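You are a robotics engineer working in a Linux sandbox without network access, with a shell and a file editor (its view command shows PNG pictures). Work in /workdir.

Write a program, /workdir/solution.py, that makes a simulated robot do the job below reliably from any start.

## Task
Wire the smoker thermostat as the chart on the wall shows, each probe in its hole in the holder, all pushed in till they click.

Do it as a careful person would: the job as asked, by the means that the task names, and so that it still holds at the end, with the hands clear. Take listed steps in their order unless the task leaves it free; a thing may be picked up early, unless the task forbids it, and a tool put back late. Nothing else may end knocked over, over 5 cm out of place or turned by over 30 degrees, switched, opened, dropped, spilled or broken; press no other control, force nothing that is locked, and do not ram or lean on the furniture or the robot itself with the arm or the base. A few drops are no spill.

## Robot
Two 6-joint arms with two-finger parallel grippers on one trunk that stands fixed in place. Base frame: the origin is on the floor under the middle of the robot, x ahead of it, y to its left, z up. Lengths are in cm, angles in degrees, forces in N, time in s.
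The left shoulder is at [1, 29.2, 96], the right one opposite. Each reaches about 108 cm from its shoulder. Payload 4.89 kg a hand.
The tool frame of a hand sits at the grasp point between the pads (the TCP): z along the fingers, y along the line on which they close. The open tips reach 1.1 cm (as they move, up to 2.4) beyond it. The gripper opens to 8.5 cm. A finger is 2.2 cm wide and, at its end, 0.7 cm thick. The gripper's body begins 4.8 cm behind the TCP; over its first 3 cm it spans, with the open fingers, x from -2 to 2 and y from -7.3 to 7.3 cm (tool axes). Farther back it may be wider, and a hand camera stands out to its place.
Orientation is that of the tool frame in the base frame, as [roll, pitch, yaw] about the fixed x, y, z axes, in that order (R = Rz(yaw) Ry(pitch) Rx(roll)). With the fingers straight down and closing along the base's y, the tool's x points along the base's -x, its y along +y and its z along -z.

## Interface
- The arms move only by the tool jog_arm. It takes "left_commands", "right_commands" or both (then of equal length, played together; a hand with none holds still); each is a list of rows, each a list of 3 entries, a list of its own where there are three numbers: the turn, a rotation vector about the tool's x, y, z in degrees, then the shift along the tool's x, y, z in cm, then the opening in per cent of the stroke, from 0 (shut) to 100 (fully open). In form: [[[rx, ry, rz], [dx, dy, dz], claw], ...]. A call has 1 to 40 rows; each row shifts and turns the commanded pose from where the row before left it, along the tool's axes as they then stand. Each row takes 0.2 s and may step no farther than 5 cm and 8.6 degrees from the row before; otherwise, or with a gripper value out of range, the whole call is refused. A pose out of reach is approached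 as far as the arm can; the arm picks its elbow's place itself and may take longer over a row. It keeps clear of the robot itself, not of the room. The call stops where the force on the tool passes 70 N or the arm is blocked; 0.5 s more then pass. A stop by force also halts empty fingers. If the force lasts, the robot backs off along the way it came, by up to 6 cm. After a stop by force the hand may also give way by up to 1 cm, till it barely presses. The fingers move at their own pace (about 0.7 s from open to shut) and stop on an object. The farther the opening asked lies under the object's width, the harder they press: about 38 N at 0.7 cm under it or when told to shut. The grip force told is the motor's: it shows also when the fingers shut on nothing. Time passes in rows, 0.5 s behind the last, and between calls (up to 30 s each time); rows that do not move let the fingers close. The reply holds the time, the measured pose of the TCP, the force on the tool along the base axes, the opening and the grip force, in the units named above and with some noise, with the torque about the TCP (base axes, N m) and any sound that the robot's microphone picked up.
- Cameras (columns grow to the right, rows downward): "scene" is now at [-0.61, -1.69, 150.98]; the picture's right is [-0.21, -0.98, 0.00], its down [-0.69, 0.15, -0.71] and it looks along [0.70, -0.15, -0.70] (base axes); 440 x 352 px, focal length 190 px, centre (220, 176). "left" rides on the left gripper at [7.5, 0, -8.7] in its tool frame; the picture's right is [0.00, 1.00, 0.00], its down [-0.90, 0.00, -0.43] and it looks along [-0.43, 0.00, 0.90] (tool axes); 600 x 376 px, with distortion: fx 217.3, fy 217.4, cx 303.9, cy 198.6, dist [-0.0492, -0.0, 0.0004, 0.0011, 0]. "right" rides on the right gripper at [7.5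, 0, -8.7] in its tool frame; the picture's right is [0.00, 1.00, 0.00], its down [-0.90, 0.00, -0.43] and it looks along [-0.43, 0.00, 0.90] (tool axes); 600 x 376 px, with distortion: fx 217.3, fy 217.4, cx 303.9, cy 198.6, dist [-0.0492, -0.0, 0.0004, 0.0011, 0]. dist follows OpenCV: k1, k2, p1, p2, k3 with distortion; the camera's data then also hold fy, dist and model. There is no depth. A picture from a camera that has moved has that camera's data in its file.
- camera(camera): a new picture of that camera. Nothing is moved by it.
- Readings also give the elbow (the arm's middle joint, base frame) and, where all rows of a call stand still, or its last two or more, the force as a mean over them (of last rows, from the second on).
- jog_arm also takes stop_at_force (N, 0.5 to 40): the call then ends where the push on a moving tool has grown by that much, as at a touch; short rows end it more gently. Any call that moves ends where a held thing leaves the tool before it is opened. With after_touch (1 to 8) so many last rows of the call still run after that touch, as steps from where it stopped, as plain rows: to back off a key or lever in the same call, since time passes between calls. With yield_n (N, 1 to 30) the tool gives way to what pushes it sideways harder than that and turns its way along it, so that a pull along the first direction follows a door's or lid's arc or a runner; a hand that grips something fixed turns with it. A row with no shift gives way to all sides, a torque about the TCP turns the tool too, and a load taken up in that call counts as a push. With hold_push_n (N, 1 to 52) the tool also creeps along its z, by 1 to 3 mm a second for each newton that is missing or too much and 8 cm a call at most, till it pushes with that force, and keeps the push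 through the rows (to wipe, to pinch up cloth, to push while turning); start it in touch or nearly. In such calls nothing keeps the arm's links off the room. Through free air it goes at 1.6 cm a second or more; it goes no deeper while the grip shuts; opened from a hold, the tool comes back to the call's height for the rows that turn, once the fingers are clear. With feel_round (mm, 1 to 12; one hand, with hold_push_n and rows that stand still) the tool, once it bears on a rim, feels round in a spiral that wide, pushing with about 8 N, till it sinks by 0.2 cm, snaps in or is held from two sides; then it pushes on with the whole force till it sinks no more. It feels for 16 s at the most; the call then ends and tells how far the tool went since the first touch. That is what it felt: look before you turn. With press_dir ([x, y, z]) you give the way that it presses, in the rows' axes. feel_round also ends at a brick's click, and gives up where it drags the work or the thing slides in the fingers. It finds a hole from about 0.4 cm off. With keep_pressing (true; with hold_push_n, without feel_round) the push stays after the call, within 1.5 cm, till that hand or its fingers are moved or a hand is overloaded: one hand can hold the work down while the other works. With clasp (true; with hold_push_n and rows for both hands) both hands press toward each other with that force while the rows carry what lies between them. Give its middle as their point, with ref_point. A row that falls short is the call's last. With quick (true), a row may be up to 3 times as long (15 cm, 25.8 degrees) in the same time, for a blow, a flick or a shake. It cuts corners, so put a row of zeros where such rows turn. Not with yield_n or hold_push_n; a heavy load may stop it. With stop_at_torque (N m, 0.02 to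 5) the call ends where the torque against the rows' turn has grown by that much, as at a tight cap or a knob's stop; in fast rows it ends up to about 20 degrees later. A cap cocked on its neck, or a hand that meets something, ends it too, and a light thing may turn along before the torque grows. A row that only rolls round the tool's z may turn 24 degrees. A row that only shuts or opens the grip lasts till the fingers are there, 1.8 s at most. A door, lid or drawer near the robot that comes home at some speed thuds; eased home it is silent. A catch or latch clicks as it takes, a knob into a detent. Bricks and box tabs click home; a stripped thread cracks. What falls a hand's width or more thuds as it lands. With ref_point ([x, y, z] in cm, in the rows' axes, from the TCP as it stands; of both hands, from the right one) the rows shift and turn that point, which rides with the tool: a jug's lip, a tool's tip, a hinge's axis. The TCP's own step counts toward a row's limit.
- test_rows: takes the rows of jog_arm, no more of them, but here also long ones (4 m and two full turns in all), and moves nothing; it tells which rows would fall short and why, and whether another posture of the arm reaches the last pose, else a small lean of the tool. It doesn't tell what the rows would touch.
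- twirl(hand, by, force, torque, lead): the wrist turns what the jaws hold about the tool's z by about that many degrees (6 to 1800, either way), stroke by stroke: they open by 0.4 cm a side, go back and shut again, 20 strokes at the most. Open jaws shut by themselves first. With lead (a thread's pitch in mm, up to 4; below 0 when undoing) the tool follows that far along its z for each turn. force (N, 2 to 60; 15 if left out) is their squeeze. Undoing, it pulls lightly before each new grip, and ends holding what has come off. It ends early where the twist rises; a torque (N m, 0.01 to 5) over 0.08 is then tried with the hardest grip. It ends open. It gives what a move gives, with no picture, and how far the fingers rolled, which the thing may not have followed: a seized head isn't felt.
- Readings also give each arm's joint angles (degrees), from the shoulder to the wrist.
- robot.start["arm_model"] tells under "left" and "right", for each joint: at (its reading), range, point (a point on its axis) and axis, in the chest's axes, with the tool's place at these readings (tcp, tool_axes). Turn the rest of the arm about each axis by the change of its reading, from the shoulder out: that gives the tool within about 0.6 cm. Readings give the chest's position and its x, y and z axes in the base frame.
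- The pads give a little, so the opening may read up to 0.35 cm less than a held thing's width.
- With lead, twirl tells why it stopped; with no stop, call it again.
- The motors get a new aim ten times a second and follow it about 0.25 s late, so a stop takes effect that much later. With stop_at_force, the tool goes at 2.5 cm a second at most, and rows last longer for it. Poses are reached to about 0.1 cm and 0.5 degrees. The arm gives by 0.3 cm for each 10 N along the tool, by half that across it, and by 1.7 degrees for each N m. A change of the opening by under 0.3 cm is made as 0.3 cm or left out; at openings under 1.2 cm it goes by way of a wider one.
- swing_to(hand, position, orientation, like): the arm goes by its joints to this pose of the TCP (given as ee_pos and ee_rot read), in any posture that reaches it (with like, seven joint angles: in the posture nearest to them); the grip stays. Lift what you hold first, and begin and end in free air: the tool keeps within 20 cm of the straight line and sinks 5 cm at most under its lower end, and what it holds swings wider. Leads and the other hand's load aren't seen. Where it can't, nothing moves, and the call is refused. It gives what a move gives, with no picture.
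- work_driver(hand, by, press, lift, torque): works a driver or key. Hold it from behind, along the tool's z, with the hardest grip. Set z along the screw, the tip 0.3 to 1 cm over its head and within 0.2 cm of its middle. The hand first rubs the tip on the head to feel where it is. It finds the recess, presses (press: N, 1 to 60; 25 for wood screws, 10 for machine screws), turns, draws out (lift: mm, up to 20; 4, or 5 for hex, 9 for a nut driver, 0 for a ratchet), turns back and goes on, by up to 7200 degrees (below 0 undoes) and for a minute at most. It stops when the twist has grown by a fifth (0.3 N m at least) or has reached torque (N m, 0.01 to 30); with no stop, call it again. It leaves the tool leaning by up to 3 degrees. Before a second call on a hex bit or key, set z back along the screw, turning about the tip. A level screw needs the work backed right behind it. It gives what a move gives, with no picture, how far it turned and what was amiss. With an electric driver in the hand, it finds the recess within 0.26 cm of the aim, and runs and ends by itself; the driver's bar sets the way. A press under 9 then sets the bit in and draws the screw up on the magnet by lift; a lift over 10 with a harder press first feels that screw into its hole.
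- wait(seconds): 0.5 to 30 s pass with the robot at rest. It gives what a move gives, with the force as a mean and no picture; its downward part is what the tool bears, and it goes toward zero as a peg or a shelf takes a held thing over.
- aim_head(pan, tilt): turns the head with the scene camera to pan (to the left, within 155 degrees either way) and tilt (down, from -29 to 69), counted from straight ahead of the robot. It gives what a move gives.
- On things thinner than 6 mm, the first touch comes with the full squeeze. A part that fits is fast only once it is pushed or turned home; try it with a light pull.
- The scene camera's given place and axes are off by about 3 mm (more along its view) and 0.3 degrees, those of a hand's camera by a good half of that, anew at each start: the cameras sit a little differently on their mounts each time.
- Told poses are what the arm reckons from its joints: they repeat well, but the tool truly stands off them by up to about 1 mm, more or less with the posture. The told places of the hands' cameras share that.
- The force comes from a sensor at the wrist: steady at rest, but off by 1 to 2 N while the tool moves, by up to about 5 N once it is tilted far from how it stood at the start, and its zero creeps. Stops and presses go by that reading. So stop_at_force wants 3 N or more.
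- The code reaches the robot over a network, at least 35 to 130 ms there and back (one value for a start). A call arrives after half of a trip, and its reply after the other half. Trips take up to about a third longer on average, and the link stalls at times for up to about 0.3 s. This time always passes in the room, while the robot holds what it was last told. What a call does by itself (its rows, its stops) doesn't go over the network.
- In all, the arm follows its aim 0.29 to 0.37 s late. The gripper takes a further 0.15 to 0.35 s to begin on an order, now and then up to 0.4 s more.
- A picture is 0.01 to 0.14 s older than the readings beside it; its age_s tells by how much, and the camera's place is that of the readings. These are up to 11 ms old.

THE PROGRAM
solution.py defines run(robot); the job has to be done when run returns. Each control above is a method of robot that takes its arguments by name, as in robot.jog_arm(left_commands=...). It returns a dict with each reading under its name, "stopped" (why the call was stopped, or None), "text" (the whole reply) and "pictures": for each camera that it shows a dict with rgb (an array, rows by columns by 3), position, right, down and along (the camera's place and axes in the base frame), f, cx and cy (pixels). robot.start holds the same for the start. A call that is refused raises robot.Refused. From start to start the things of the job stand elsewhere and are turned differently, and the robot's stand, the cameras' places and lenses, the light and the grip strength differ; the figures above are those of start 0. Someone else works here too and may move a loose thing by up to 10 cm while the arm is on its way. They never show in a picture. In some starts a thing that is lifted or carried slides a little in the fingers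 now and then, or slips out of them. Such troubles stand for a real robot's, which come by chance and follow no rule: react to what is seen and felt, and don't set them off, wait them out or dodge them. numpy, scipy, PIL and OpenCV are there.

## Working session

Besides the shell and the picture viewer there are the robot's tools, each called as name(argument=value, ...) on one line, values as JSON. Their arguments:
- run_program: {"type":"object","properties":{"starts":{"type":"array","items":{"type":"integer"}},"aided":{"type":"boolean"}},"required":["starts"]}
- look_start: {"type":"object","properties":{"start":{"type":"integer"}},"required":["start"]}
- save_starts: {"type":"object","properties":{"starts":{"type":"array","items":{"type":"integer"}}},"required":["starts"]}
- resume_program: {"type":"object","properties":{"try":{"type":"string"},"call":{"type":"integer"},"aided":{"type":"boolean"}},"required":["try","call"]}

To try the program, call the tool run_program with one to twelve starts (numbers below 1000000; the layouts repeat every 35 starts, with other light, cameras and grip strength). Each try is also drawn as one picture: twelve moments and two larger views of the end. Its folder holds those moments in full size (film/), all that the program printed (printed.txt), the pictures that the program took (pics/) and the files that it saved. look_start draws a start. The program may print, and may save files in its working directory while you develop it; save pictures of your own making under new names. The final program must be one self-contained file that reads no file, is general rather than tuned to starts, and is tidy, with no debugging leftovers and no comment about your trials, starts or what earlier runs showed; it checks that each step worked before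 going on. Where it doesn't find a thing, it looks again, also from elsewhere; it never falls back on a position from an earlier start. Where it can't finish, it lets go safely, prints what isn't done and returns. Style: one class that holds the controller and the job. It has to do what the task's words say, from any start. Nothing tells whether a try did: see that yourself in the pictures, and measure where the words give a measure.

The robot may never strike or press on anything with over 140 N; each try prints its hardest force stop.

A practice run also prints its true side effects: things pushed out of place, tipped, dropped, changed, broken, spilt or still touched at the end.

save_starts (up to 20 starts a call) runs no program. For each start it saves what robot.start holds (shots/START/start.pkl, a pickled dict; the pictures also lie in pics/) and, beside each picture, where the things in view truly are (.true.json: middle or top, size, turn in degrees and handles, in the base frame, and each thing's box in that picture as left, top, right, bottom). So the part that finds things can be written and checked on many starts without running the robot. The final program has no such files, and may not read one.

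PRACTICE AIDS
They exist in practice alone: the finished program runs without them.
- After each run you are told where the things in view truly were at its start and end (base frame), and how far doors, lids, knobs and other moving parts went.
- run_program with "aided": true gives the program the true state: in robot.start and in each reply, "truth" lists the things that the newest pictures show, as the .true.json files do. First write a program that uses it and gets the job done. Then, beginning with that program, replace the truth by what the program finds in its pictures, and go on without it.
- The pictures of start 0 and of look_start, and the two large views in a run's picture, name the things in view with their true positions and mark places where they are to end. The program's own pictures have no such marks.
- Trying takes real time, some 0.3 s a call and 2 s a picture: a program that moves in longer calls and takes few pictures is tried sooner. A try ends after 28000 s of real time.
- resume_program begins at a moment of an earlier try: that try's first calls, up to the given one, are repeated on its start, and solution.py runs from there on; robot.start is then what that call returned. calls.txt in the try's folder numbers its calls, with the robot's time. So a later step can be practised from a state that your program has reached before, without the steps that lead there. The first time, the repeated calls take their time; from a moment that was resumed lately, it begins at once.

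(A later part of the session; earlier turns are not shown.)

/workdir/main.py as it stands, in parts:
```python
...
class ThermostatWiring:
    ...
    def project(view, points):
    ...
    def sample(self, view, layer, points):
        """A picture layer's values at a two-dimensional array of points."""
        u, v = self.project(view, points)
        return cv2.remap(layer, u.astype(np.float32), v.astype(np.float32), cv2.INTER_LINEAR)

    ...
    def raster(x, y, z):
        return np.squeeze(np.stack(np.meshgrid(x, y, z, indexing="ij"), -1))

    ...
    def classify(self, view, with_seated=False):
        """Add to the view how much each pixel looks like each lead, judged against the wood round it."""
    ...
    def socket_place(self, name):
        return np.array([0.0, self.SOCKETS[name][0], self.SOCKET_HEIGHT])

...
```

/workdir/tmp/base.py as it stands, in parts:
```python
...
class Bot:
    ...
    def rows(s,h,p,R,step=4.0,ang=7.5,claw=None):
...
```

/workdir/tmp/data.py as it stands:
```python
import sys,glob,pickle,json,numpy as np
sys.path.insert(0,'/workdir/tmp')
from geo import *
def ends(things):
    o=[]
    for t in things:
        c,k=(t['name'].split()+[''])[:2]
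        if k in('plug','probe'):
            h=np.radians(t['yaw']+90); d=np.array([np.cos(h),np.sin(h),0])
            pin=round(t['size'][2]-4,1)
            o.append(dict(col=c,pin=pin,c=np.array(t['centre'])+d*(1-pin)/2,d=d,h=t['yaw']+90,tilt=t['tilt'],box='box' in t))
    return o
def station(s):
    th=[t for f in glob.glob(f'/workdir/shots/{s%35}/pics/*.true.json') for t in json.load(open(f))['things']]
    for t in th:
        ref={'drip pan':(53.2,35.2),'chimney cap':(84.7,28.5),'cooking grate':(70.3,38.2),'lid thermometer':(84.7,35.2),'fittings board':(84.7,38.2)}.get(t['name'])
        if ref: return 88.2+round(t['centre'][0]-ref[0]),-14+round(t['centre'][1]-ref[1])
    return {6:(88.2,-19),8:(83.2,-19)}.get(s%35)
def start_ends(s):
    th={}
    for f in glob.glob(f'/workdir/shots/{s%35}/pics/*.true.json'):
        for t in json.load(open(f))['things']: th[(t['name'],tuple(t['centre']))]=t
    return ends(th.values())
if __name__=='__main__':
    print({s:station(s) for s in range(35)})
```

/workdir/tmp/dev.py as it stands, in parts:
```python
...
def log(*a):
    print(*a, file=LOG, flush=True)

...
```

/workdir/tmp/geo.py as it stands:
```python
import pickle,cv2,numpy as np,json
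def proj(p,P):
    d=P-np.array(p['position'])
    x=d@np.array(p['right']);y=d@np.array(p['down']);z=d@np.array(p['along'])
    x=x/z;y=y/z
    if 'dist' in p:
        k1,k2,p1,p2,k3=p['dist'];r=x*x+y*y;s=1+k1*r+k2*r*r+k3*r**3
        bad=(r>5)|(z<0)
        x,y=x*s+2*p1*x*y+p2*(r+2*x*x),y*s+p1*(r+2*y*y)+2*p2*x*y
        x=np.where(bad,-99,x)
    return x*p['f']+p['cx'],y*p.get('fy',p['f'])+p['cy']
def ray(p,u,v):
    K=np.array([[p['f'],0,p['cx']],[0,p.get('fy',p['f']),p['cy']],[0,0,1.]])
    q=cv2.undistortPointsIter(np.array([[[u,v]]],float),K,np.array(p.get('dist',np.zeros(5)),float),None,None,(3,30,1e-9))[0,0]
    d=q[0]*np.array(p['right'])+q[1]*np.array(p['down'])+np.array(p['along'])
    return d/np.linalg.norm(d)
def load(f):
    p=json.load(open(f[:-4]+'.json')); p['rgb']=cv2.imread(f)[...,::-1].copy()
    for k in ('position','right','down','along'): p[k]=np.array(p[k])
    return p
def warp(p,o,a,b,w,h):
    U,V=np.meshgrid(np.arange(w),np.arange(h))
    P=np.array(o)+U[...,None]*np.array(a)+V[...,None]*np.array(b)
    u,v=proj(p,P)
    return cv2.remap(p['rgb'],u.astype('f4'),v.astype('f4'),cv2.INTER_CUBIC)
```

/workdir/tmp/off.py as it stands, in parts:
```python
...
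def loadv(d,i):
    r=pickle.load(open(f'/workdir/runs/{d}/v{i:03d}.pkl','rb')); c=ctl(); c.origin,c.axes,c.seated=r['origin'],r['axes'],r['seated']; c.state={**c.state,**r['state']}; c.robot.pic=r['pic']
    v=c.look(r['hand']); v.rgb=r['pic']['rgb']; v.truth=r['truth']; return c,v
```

View /workdir/tmp/a.png

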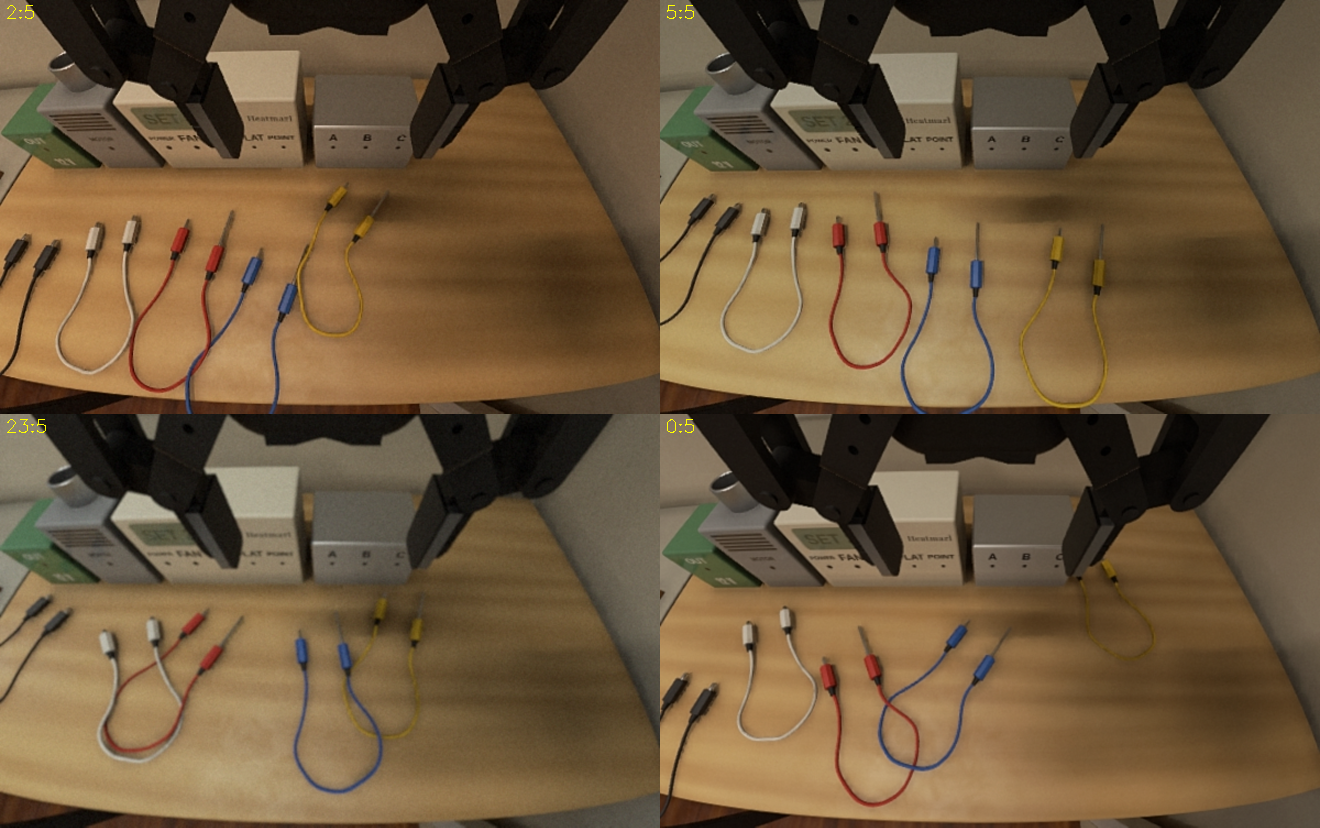

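```bash
cd /workdir; cat > tmp/pv.py <<'E'
# usage: pv.py colour half run:id,id ...  -> rgb crop and paint round each true loose end of that colour
import sys; sys.path[:0]=['/workdir/tmp']
from off import *
import cv2
def tends(c,T):
    o=[]
    if isinstance(T,dict): T=T.get('things',[])
    for t in T or []:
        col,k=(t['name'].split()+[''])[:2]
        if k in('plug','probe'):
            h=np.radians(t['yaw']+90); d=np.array([np.cos(h),np.sin(h),0]); pin=round(t['size'][2]-4,1)
            o.append(dict(col=col,pin=pin,m=(np.array(t['centre'])-c.origin)@c.axes,d=d@c.axes,h=t['yaw']+90,tilt=t['tilt']))
    return o
if __name__=='__main__':
  col=sys.argv[1]; half=float(sys.argv[2]); rows=[]
  for a in sys.argv[3:]:
    d,ids=a.split(':')
    for i in ids.split(','):
        c,v=loadv(d,int(i)); c.classify(v)
        for t in tends(c,v.truth):
            if t['col']!=col or t['m'][2]>4.5 and t['m'][0]>-3: continue
            u,w=c.project(v,t['m']); r=half*217/np.linalg.norm(t['m']-v.eye)
            M=np.array([[-r/110,0,u+r],[0,-r/110,w+r]])
            f=lambda im:cv2.warpAffine(im,M,(220,220),flags=cv2.WARP_INVERSE_MAP|cv2.INTER_CUBIC)
            im=f(v.rgb[...,::-1].copy()); im=np.clip(im*(170/np.percentile(im,90)),0,255).astype(np.uint8)
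            cv2.putText(im,d[9:]+':'+i,(5,18),0,0.6,(0,255,255),1)
            p=np.dstack([f(v.paint[col])]*3); p[...,2]=np.maximum(p[...,2],f(v.dark)*0.7)
            rows.append(np.hstack([im,np.clip(p*255,0,255).astype(np.uint8)]))
  while len(rows)%3: rows.append(rows[0]*0)
  cv2.imwrite('/workdir/tmp/a.png',np.vstack([np.hstack(rows[i:i+3]) for i in range(0,len(rows),3)]))
E
grep -n "look v\|found\|^> insert\|^< approach" runs/012_start23/log.txt | sed -n 16,75p | cut -c1-190; python3 tmp/pv.py yellow 7 012_start2:20,23,24 012_start23:13,14,17,18,21,22
```

```text
62:  look v009 #41 right [-12.06 -13.19  20.89]
63:  found end[blue [-10.22 -14.71   0.68] h-38 p0 m0.87 pin0.14] true pin5.0 err[ 0.33  0.07 -0.02] dh-1 tilt90
67:  look v010 #43 right [ -2.03 -14.72  20.  ]
68:  found end[blue [-10.2  -14.7    0.68] h-39 p0 m0.88 pin0.10] true pin5.0 err[ 0.35  0.07 -0.02] dh-2 tilt90
73:  look v011 #47 right [-10.82 -14.23   9.68]
74:  found end[blue [-10.23 -14.81   0.68] h-40 p0 m0.90 pin0.23] true pin5.0 err[ 0.31 -0.03 -0.02] dh-3 tilt90
75:< approach #47 grip[right blue->HOLDER C at [-10.41 -14.6    0.68] h-39 skew0 t15 en0.0 covFalse flip0 behind0.0 op3.0 direct1 cost0.2]
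81:> insert #51 grip[right blue->HOLDER C at [-10.41 -14.6    0.68] h-39 skew0 t15 en0.0 covFalse flip0 behind0.0 op3.0 direct1 cost0.2]
85:  look v012 #55 right [ -8.07 -22.47   7.03]
98:  look v013 #62 right [-12.07 -10.97  20.92]
99:  found end[yellow [ -4.51 -20.73   0.68] h-19 p0 m0.96 pin0.00] true pin1.4 err[ 0.26 -0.09 -0.02] dh-0 tilt90
100:  found end[yellow [ -7.5  -25.05   0.68] h-20 p0 m0.96 pin0.17] true pin5.0 err[ 0.38 -0.01 -0.02] dh-1 tilt90
104:  look v014 #64 right [ -7.53 -16.91  19.95]
105:  found end[yellow [ -7.68 -24.84   0.68] h-21 p0 m0.87 pin0.22] true pin5.0 err[ 0.2   0.2  -0.02] dh-2 tilt90
110:  look v015 #68 right [ -8.43 -24.6    9.67]
111:  found end[yellow [ -7.49 -25.06   0.68] h-21 p0 m0.94 pin0.18] true pin5.0 err[ 0.39 -0.02 -0.02] dh-2 tilt90
112:< approach #68 grip[right yellow->HOLDER A at [ -7.82 -24.86   0.68] h-21 skew0 t15 en0.0 covFalse flip0 behind0.0 op3.0 direct1 cost0.0]
118:> insert #72 grip[right yellow->HOLDER A at [ -7.82 -24.86   0.68] h-21 skew0 t15 en0.0 covFalse flip0 behind0.0 op3.0 direct1 cost0.0]
123:  look v016 #77 right [ -8.08 -14.08   7.  ]
134:  look v017 #84 right [-12.09 -10.93  20.94]
135:  found end[yellow [ -4.48 -19.32   0.68] h-52 p0 m0.91 pin0.00] true pin1.4 err[ 0.21  0.13 -0.02] dh0 tilt90
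139:  look v018 #86 right [ -4.99 -11.12  19.9 ]
140:  found end[yellow [ -4.52 -19.15   0.68] h-51 p0 m0.98 pin0.00] true pin1.4 err[ 0.17  0.3  -0.02] dh1 tilt90
145:  look v019 #90 right [ -9.09 -12.01   9.52]
146:< approach #90 grip[right yellow->POINT at [ -9.09 -12.06   0.19] h-71 skew-20 t3 en0.0 cov? flip0 behind8.5 op3.0 direct0 cost13.3]
162:  look v020 #102 right [-11.99 -10.9   21.01]
163:  found end[yellow [ -9.41 -15.85   0.68] h-105 p0 m0.91 pin0.02] true pin1.4 err[ 0.48 -0.06 -0.42] dh4 tilt69
167:  look v021 #104 right [ -1.12 -15.89  19.95]
168:  found end[yellow [ -9.57 -15.77   0.68] h-96 p0 m0.93 pin0.01] true pin1.4 err[ 0.32  0.02 -0.42] dh13 tilt69
172:  look v022 #107 right [ -9.73 -16.05   9.72]
173:  found end[yellow [ -9.6  -15.17   0.68] h-99 p0 m0.93 pin0.01] true pin1.4 err[ 0.29  0.62 -0.42] dh10 tilt69
174:< approach #107 grip[right yellow->POINT at [ -9.56 -15.22   0.68] h69 skew-15 t15 en0.0 covFalse flip180 behind0.0 op3.0 direct0 cost13.0]
190:  look v023 #119 right [-12.07 -10.91  21.04]
191:  found end[yellow [-10.69 -15.22   0.68] h-100 p0 m0.61 pin0.03] true pin1.4 err[ 0.41  0.17 -0.02] dh5 tilt90
195:  look v024 #121 right [ -2.46 -15.23  19.95]
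196:  found end[yellow [-10.77 -15.24   0.68] h-103 p0 m0.90 pin0.01] true pin1.4 err[ 0.33  0.15 -0.02] dh2 tilt90
200:  look v025 #124 right [-10.6  -14.49   9.72]
201:  found end[yellow [-10.98 -15.49   0.68] h-103 p0 m0.84 pin0.04] true pin1.4 err[ 0.12 -0.11 -0.02] dh2 tilt90
202:< approach #124 grip[right yellow->POINT at [-10.82 -15.12   0.68] h-103 skew0 t15 en2.5 covTrue flip0 behind0.0 op3.0 direct1 cost4.5]
214:  look v026 #134 right [-11.98 -10.83  21.02]
215:  found nothing yellow [(array([-11.13, -18.28,   0.7 ]), 259.0), (array([-11.2 , -18.67,   0.7 ]), 79.0), (array([ -1.85, -14.02,   5.  ]), 0.0), (array([  2.15, -14.03,   5.  ]), -180.
217:  look v027 #136 right [ -2.97 -24.83  20.97]
218:  found end[yellow [-10.56 -17.19   0.68] h98 p0 m0.57 pin0.01] true pin1.4 err[ 0.64  1.49 -0.02] dh19 tilt90
222:  look v028 #138 right [ -2.29 -17.21  19.98]
223:  found end[yellow [-10.71 -18.01   0.68] h-98 p0 m0.65 pin0.01] true pin1.4 err[ 0.41  0.27 -0.02] dh3 tilt90
227:  look v029 #141 right [-10.57 -17.18   9.72]
228:  found end[yellow [-10.88 -18.38   0.68] h-97 p0 m0.71 pin0.02] true pin1.4 err[ 0.24 -0.1  -0.02] dh4 tilt90
229:< approach #141 grip[right yellow->POINT at [-10.76 -17.95   0.68] h-98 skew0 t15 en3.0 covFalse flip0 behind0.0 op3.0 direct1 cost4.5]
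237:> insert #147 grip[right yellow->POINT at [-10.76 -17.95   0.68] h-98 skew0 t15 en3.0 covFalse flip0 behind0.0 op3.0 direct1 cost4.5]
242:  look v030 #152 right [-4.37 -7.54  7.16]
288:  look v031 #192 right [-12.1  -10.83  21.02]
289:  found end[yellow [-8.81 -7.03  0.68] h58 p0 m0.80 pin0.02] true pin1.4 err[ 0.41 -0.06 -0.12] dh-4 tilt84
293:  look v032 #194 right [-0.58 -7.04 19.97]
294:  found end[yellow [-8.91 -6.97  0.68] h58 p0 m0.86 pin0.02] true pin1.4 err[ 0.31 -0.01 -0.12] dh-4 tilt84
298:  look v033 #197 right [-9.3  -7.64  9.76]
299:  found end[yellow [-8.9  -6.73  0.68] h59 p0 m0.75 pin0.08] true pin1.4 err[ 0.31  0.23 -0.12] dh-3 tilt84
300:< approach #197 grip[right yellow->POINT at [-9.04 -7.06  0.68] h58 skew0 t15 en3.0 covTrue flip0 behind0.0 op3.0 direct1 cost5.6]
308:> insert #203 grip[right yellow->POINT at [-9.04 -7.06  0.68] h58 skew0 t15 en3.0 covTrue flip0 behind0.0 op3.0 direct1 cost5.6]
323:  look v034 #214 right [-12.01 -10.81  21.  ]
324:  found nothing yellow [(array([-9.16, -6.59,  0.9 ]), 255.0), (array([-9.27, -6.98,  0.9 ]), 75.0), (array([ -1.85, -14.02,   5.  ]), 0.0), (array([  2.15, -14.03,   5.  ]), -180.0)]
```

View /workdir/tmp/a.png

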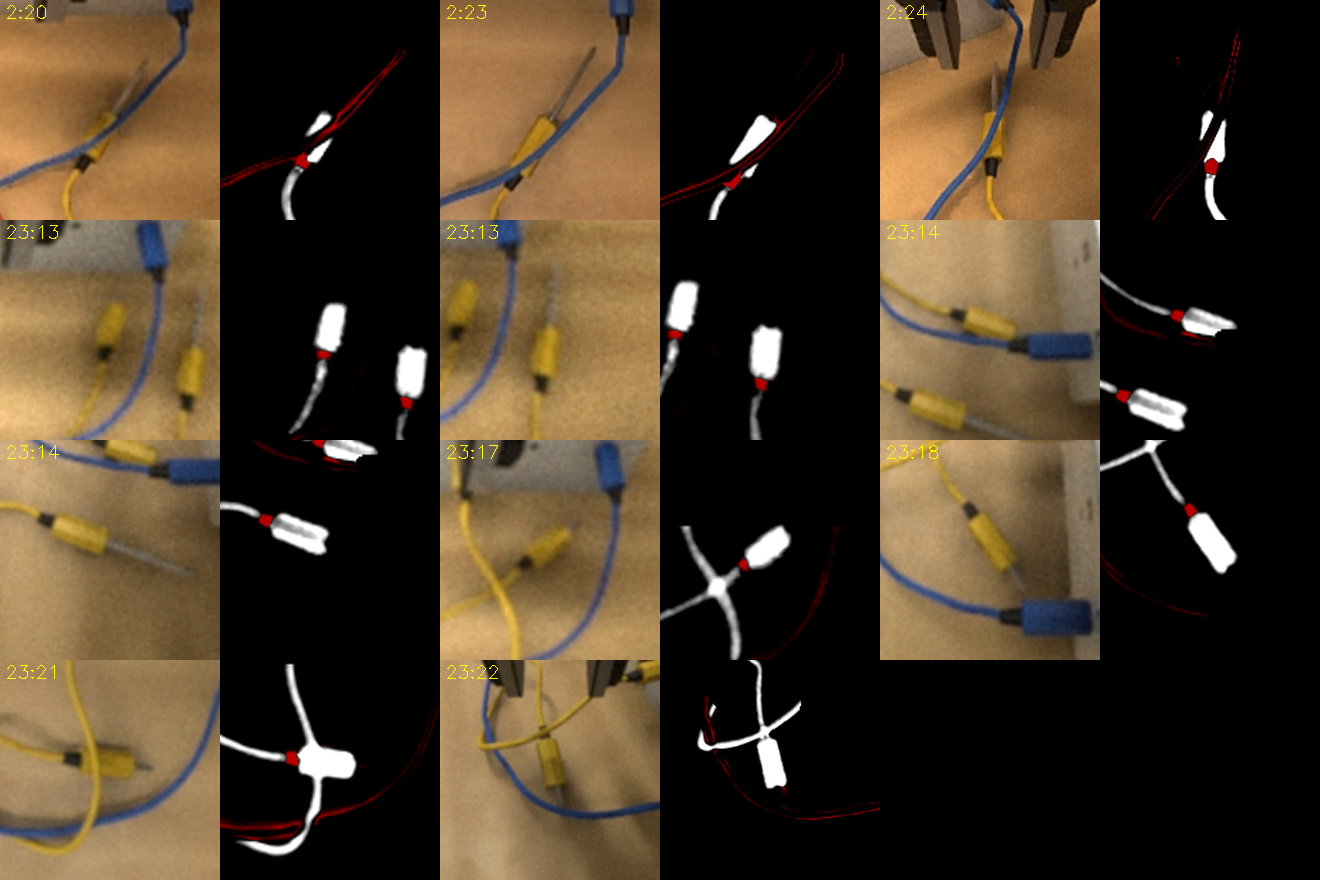

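```bash
cd /workdir; cat tmp/data.py; python3 - <<'E'
import sys; sys.path[:0]=['/workdir/tmp']
import json,glob,numpy as np
t=json.load(open(glob.glob('shots/0/pics/*scene*.true.json')[0])); print(str(t)[:700])
E
```

```text
import sys,glob,pickle,json,numpy as np
sys.path.insert(0,'/workdir/tmp')
from geo import *
def ends(things):
    o=[]
    for t in things:
        c,k=(t['name'].split()+[''])[:2]
        if k in('plug','probe'):
            h=np.radians(t['yaw']+90); d=np.array([np.cos(h),np.sin(h),0])
            pin=round(t['size'][2]-4,1)
            o.append(dict(col=c,pin=pin,c=np.array(t['centre'])+d*(1-pin)/2,d=d,h=t['yaw']+90,tilt=t['tilt'],box='box' in t))
    return o
def station(s):
    th=[t for f in glob.glob(f'/workdir/shots/{s%35}/pics/*.true.json') for t in json.load(open(f))['things']]
    for t in th:
        ref={'drip pan':(53.2,35.2),'chimney cap':(84.7,28.5),'cooking grate':(70.3,38.2),'lid thermometer':(84.7,35.2),'fittings board':(84.7,38.2)}.get(t['name'])
        if ref: return 88.2+round(t['centre'][0]-ref[0]),-14+round(t['centre'][1]-ref[1])
    return {6:(88.2,-19),8:(83.2,-19)}.get(s%35)
def start_ends(s):
    th={}
    for f in glob.glob(f'/workdir/shots/{s%35}/pics/*.true.json'):
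        for t in json.load(open(f))['things']: th[(t['name'],tuple(t['centre']))]=t
    return ends(th.values())
if __name__=='__main__':
    print({s:station(s) for s in range(35)})
{'time_s': 0.0, 'things': [{'name': 'black lead', 'centre': [62.2, 12.0, 74.2], 'corners': [[57.3, 9.6, 74.0], [68.7, 8.0, 74.7], [69.8, 13.0, 74.7], [59.1, 16.3, 74.1]], 'top_z': 74.7, 'box': [157, 191, 177, 213]}, {'name': 'black plug', 'centre': [72.0, 12.5, 74.7], 'size': [1.4, 1.4, 5.0], 'yaw': -102.0, 'tilt': 90, 'foot_top_z': [74.0, 75.4]}, {'name': 'black plug', 'centre': [70.9, 7.5, 74.7], 'size': [1.4, 1.4, 5.0], 'yaw': -102.0, 'tilt': 90, 'foot_top_z': [73.9, 75.4]}, {'name': 'white lead', 'centre': [72.6, -1.5, 74.3], 'corners': [[67.5, -0.2, 74.2], [70.4, -6.5, 74.2], [80.2, -0.5, 74.7], [77.8, 4.1, 74.7]], 'top_z': 74.7, 'box': [182, 174, 203, 191]}, {'name': 'white plug', 'cen
```

```bash
cd /workdir; grep -n "press_again" runs/012_start23/log.txt | tail -22 | head -16; grep -B9 "< press_again.*False" runs/012_start23/log.txt | cut -c1-170; grep inhand runs/012*/log.txt | cut -d: -f2- | cut -c1-80 | awk 'NR%2==0' | head -50
```

```text
1067:> press_again #653 HOLDER C
1077:< press_again #661 True
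1360:> press_again #822 BATTERY
1368:< press_again #828 True
1369:> press_again #828 BLOWER
1378:< press_again #835 True
1379:> press_again #835 POWER
1388:< press_again #842 True
1389:> press_again #842 FAN
1398:< press_again #849 True
1399:> press_again #849 PIT
1408:< press_again #856 True
1409:> press_again #856 FLAT
1419:< press_again #864 True
1420:> press_again #864 POINT
1427:< press_again #870 False
   . #864 t1932 r n1 g- p[-2.42 -3.76  6.87] h0 F[-0.7 -2.6  0.9] op2.48  
< press_again #864 True
> press_again #864 POINT
   . #865 t1936 r n3 g6.0 p[-4.4  -3.66 15.44] h0 F[-0.7 -2.2  0.4] op2.48  
   . #866 t1937 r n2 g- p[-4.14 -7.54 15.44] h0 F[-1.2 -2.1  0.9] op2.48  
   . #867 t1939 r n1 g5.0 p[-4.13 -7.56 12.83] h0 F[-0.4 -2.4  1.3] op2.48  
   . #868 t1943 r n16 g5.0 p[-2.79 -7.55  7.81] h0 F[-1.1 -2.4  2.5] op2.44 STOP stopped in row 16 (right hand): the force on the tool change 
   . #869 t1949 r n1 g- p[-2.83 -7.57  8.  ] h0 F[-4.1 -2.8  6.8] op0.40  
   . #870 t1952 r n1 g- p[-2.86 -7.58  8.17] h0 F[-0.6 -2.2  0.7] op2.52  
< press_again #870 False
  inhand FLAT off [0.01 0.11 0.06] h 0.0 tilt 90
  inhand POINT off [ 0.1   0.12 -0.  ] h -1.0 tilt 91
  inhand PIT off [-0.15  0.17  0.07] h 0.0 tilt 91
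  inhand BLOWER off [-0.28  0.12 -0.01] h 1.0 tilt 90
  inhand BATTERY off [ 0.01  0.02 -0.01] h 0.0 tilt 91
  inhand FLAT off [-0.05  0.15 -0.1 ] h 0.0 tilt 88
  inhand POINT off [0.03 0.15 0.06] h 0.0 tilt 90
  inhand HOLDER B off [0.04 0.1  0.01] h 0.0 tilt 90
  inhand BLOWER off [-0.09  0.15  0.02] h 0.0 tilt 90
  inhand BATTERY off [-0.06  0.04  0.01] h 0.0 tilt 90
  inhand FLAT off [-0.11  0.08  0.04] h 0.0 tilt 90
  inhand POINT off [0.08 0.05 0.03] h 0.0 tilt 90
  inhand PIT off [-0.06 -0.01 -0.01] h 0.0 tilt 90
  inhand HOLDER B off [ 0.12  0.07 -0.02] h 0.0 tilt 90
  inhand FAN off [-0.39  0.06  0.02] h 0.0 tilt 90
  inhand BATTERY off [-0.1  -0.11 -0.  ] h 0.0 tilt 91
  inhand BATTERY off [-0.3  -0.11 -0.06] h 0.0 tilt 90
  inhand BATTERY off [-0.07 -0.13 -0.01] h 0.0 tilt 90
  inhand BATTERY off [-0.19 -0.11  0.01] h 0.0 tilt 91
  inhand BATTERY off [-0.02 -0.03  0.01] h 0.0 tilt 91
  inhand BATTERY off [-0.19 -0.12 -0.02] h 0.0 tilt 90
  inhand BATTERY off [ 0.01 -0.1   0.01] h 0.0 tilt 91
  inhand BATTERY off [-0.2  -0.14  0.03] h 0.0 tilt 90
  inhand FLAT off [0.11 0.02 0.  ] h 0.0 tilt 90
  inhand POINT off [-0.04  0.07 -0.03] h 0.0 tilt 91
  inhand HOLDER B off [ 0.57  0.03 -0.06] h 1.0 tilt 87
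  inhand BLOWER off [ 0.11 -0.02 -0.  ] h 0.0 tilt 90
  inhand BATTERY off [ 0.25 -0.09  0.08] h 0.0 tilt 90
  inhand FLAT off [-0.3  -0.03 -0.03] h 0.0 tilt 90
  inhand HOLDER A off [-0.19 -0.05  0.02] h 1.0 tilt 90
  inhand POINT off [ 0.08 -0.02  0.12] h 3.0 tilt 83
  inhand HOLDER B off [-0.25  0.02  0.08] h 0.0 tilt 90
  inhand FAN off [-0.83 -0.06  0.66] h 35.0 tilt 63
  inhand BATTERY off [-0.12 -0.03 -0.  ] h 0.0 tilt 90
  inhand POINT off [-0.28 -0.04 -0.01] h 1.0 tilt 90
  inhand HOLDER C off [-0.19 -0.03  0.03] h 0.0 tilt 90
  inhand HOLDER A off [-0.19 -0.01 -0.03] h -1.0 tilt 90
  inhand HOLDER B off [ 0.04 -0.    0.09] h 0.0 tilt 90
  inhand HOLDER B off [ 0.11 -0.13  0.09] h 5.0 tilt 90
  inhand FAN off [-0.17  0.    0.05] h 0.0 tilt 90
  inhand POWER off [-0.14 -0.02  0.03] h 0.0 tilt 90
```

```bash
cd /workdir; python3 - <<'E'
import sys; sys.path[:0]=['/workdir/tmp']
from data import *
for s in range(35):
    st=station(s); E=start_ends(s); o=f"{s:2d} {st} "
    for col in ('black','white','red','blue','yellow'):
        es=sorted([e for e in E if e['col']==col],key=lambda e:-e['c'][1])
        o+=col[:3]+' '+' '.join(f"{e['c'][0]-st[0]:.0f},{e['c'][1]-st[1]:.0f}" for e in es)+(f" h{es[0]['h']:.0f}" if es else '')+' | '
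    print(o)
E
```

```text
 0 (88.2, -14) bla -16,26 -17,22 h-12 | whi -8,19 -6,15 h28 | red -14,6 -12,1 h30 | blu -8,-9 -12,-13 h-33 | yel 3,-27 3,-32 h12 | 
 1 (88.2, -14) bla -12,29 -15,25 h-37 | whi -11,16 -10,12 h20 | red -15,1 h-30 | blu -11,-9 -13,-14 h-3 | yel -7,-25 -9,-30 h-1 | 
 2 (88.2, -14) bla -14,28 -14,22 h-7 | whi -12,17 -11,12 h11 | red -11,5 -14,0 h-5 | blu -15,-5 -18,-9 h-17 | yel -5,-15 -9,-18 h-36 | 
 3 (88.2, -14) bla -17,27 -18,22 h-15 | whi -11,16 -10,11 h16 | red -7,7 -9,2 h-11 | blu -10,-8 -9,-13 h25 | yel -12,-19 -14,-24 h-9 | 
 4 (88.2, -14) bla -12,27 -9,23 h33 | whi -14,17 -19,10 h13 | red -10,5 -12,0 h-2 | blu -13,-10 -13,-16 h20 | yel -5,-20 -9,-24 h-25 | 
 5 (78.2, -14) bla -7,27 -8,22 h-16 | whi -9,17 -8,12 h9 | red -10,5 -10,-0 h19 | blu -13,-7 -15,-12 h-1 | yel -12,-22 -15,-26 h-17 | 
 6 (88.2, -19) bla -10,28 -12,24 h-14 | whi -5,24 -6,18 h-12 | red -13,7 -12,1 h27 | blu -10,-5 -9,-10 h35 | yel -10,-18 -11,-23 h-1 | 
 7 (83.2, -14) bla -10,29 -11,24 h-11 | whi -13,18 -15,13 h-17 | red -8,1 -10,-4 h-4 | blu -8,-10 -11,-15 h-9 | yel -8,-24 -13,-27 h-27 | 
 8 (83.2, -19) bla -10,27 -13,22 h-33 | whi -5,19 -8,15 h-27 | red -5,5 -8,0 h-15 | blu -12,-7 -14,-12 h-11 | yel -19,-18 -19,-23 h12 | 
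 9 (88.2, -14) bla -5,27 -7,23 h-29 | whi -8,16 -11,12 h-36 | red -13,2 -12,-3 h36 | blu -9,-9 -13,-14 h-16 | yel -4,-26 -3,-32 h27 | 
10 (78.2, -14) bla -9,28 -7,24 h21 | whi -13,13 -12,8 h10 | red -10,2 -10,-3 h21 | blu -7,-10 -10,-14 h-21 | yel -8,-25 -10,-29 h-15 | 
11 (88.2, -19) bla -8,33 -7,28 h6 | whi -8,16 -8,11 h3 | red -6,6 -10,3 h-34 | blu -9,-9 -13,-13 h-21 | yel -13,-19 -15,-24 h-8 | 
12 (83.2, -14) bla -17,28 -19,23 h-13 | whi -6,24 -7,18 h-8 | red -9,3 -13,-2 h-22 | blu -10,-9 -12,-15 h0 | yel -12,-24 -10,-29 h33 | 
13 (88.2, -14) bla -8,32 -8,27 h8 | whi -10,15 -10,10 h-6 | red -8,4 -12,0 h-25 | blu -14,-7 -16,-12 h-3 | yel -11,-19 -11,-24 h16 | 
14 (88.2, -14) bla -13,31 -10,26 h29 | whi -11,18 -9,13 h27 | red -13,3 -11,-2 h32 | blu -13,-8 -15,-14 h-1 | yel -10,-23 -13,-27 h-24 | 
15 (88.2, -14) bla -8,26 -5,22 h32 | whi -13,13 -13,8 h-3 | red -8,2 -11,-2 h-16 | blu -6,-9 -9,-13 h-23 | yel -3,-27 -2,-33 h32 | 
16 (88.2, -14) bla -11,27 -13,22 h-20 | whi -7,16 -5,11 h23 | red -10,3 -13,-2 h-14 | blu -11,-7 -12,-13 h4 | yel -10,-24 -10,-30 h15 | 
17 (83.2, -19) bla -12,30 -12,25 h4 | whi -7,16 -8,11 h-7 | red -8,6 -9,1 h-4 | blu -11,-7 -15,-11 h-28 | yel -10,-23 -9,-29 h19 | 
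18 (83.2, -14) bla -6,26 -7,21 h-11 | whi -8,14 -8,8 h5 | red -12,4 -15,-1 h-17 | blu -13,-7 -13,-12 h12 | yel -16,-17 -17,-23 h-8 | 
19 (83.2, -19) bla -6,30 -7,24 h-7 | whi -14,15 -12,10 h26 | red -12,4 -12,-2 h17 | blu -7,-9 -10,-13 h-26 | yel -9,-25 -9,-30 h14 | 
20 (83.2, -14) bla -7,30 -7,25 h-1 | whi -14,16 -16,11 h-23 | red -12,6 -11,0 h25 | blu -9,-5 -12,-10 h-13 | yel -9,-23 -13,-27 h-28 | 
21 (88.2, -14) bla -11,32 -10,26 h15 | whi -12,15 -14,11 h-29 | red -10,1 h-14 | blu -12,-9 -16,-13 h-30 | yel 2,-26 -0,-31 h-14 | 
22 (88.2, -14) bla -17,28 -15,24 h22 | whi -7,13 h16 | red -11,4 -12,-1 h4 | blu -9,-9 -8,-15 h25 | yel -7,-24 -8,-29 h6 | 
23 (78.2, -14) bla -5,29 -7,25 h-26 | whi -10,15 -8,9 h36 | red -7,4 -11,1 h-32 | blu -10,-10 -11,-16 h10 | yel -5,-21 -8,-25 h-18 | Traceback (most recent call last):
  File "<stdin>", line 7, in <module>
  File "<stdin>", line 7, in <genexpr>
TypeError: 'NoneType' object is not subscriptable
```

```bash
cd /workdir; cat > tmp/insp.py <<'E'
import sys,re; sys.path[:0]=['/workdir/tmp']
from off import *
import glob,cv2
rows=[]
for d in sorted(sum([glob.glob(f'/workdir/runs/{a}*') for a in sys.argv[1:]],[])):
    L=open(d+'/log.txt').read().split('> inspect')
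    if len(L)<2: continue
    ids=re.findall(r'look v(\d+)',L[-1].split('< inspect')[0])
    res={n:[] for n in TW.SOCKETS}; ims=[]
    for i in ids:
        c,v=loadv(d.split('/')[-1],int(i)); c.classify(v,with_seated=True)
        handle = c.raster(np.linspace(-2.8, -1.6, 7), np.linspace(-0.35, 0.35, 5), 0.3)
        for col,names in c.CHART.items():
            for n in names: res[n].append(c.sample(v,v.paint[col],c.socket_place(n)+handle).mean())
        P=c.raster(np.arange(2,-7,-1/16),np.arange(30,-27,-1/16),5.3)
        im=c.sample(v,v.rgb[...,::-1].copy(),P); ims.append(np.clip(im*(170/np.percentile(im,90)),0,255).astype(np.uint8))
    print(d[-10:],{n:np.round(x,1).tolist() for n,x in res.items() if max(x)<0.6})
    rows.append(np.vstack(ims))
cv2.imwrite('/workdir/tmp/a.png',np.vstack(rows[:3]))
E
python3 tmp/insp.py 012
```

```text
012_start0 {'BATTERY': [0.0, 0.0, 0.6000000238418579], 'POWER': [0.0, 0.0, 0.0], 'HOLDER C': [0.0, 0.0, 0.0]}
12_start11 {'POWER': [0.20000000298023224, 0.0, 0.0], 'HOLDER C': [0.0, 0.20000000298023224, 0.0]}
12_start17 {'BATTERY': [0.0, 0.0, 0.0], 'BLOWER': [0.4000000059604645, 0.0, 0.5], 'POWER': [0.0, 0.0, 0.0], 'FAN': [0.0, 0.6000000238418579, 0.0], 'HOLDER C': [0.0, 0.0, 0.0]}
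012_start2 {'BATTERY': [0.0, 0.0, 0.5], 'POWER': [0.4000000059604645, 0.0, 0.0], 'HOLDER A': [0.0, 0.0, 0.0]}
12_start23 {'HOLDER C': [0.0, 0.0, 0.0]}
012_start5 {'HOLDER C': [0.0, 0.0, 0.0]}
```

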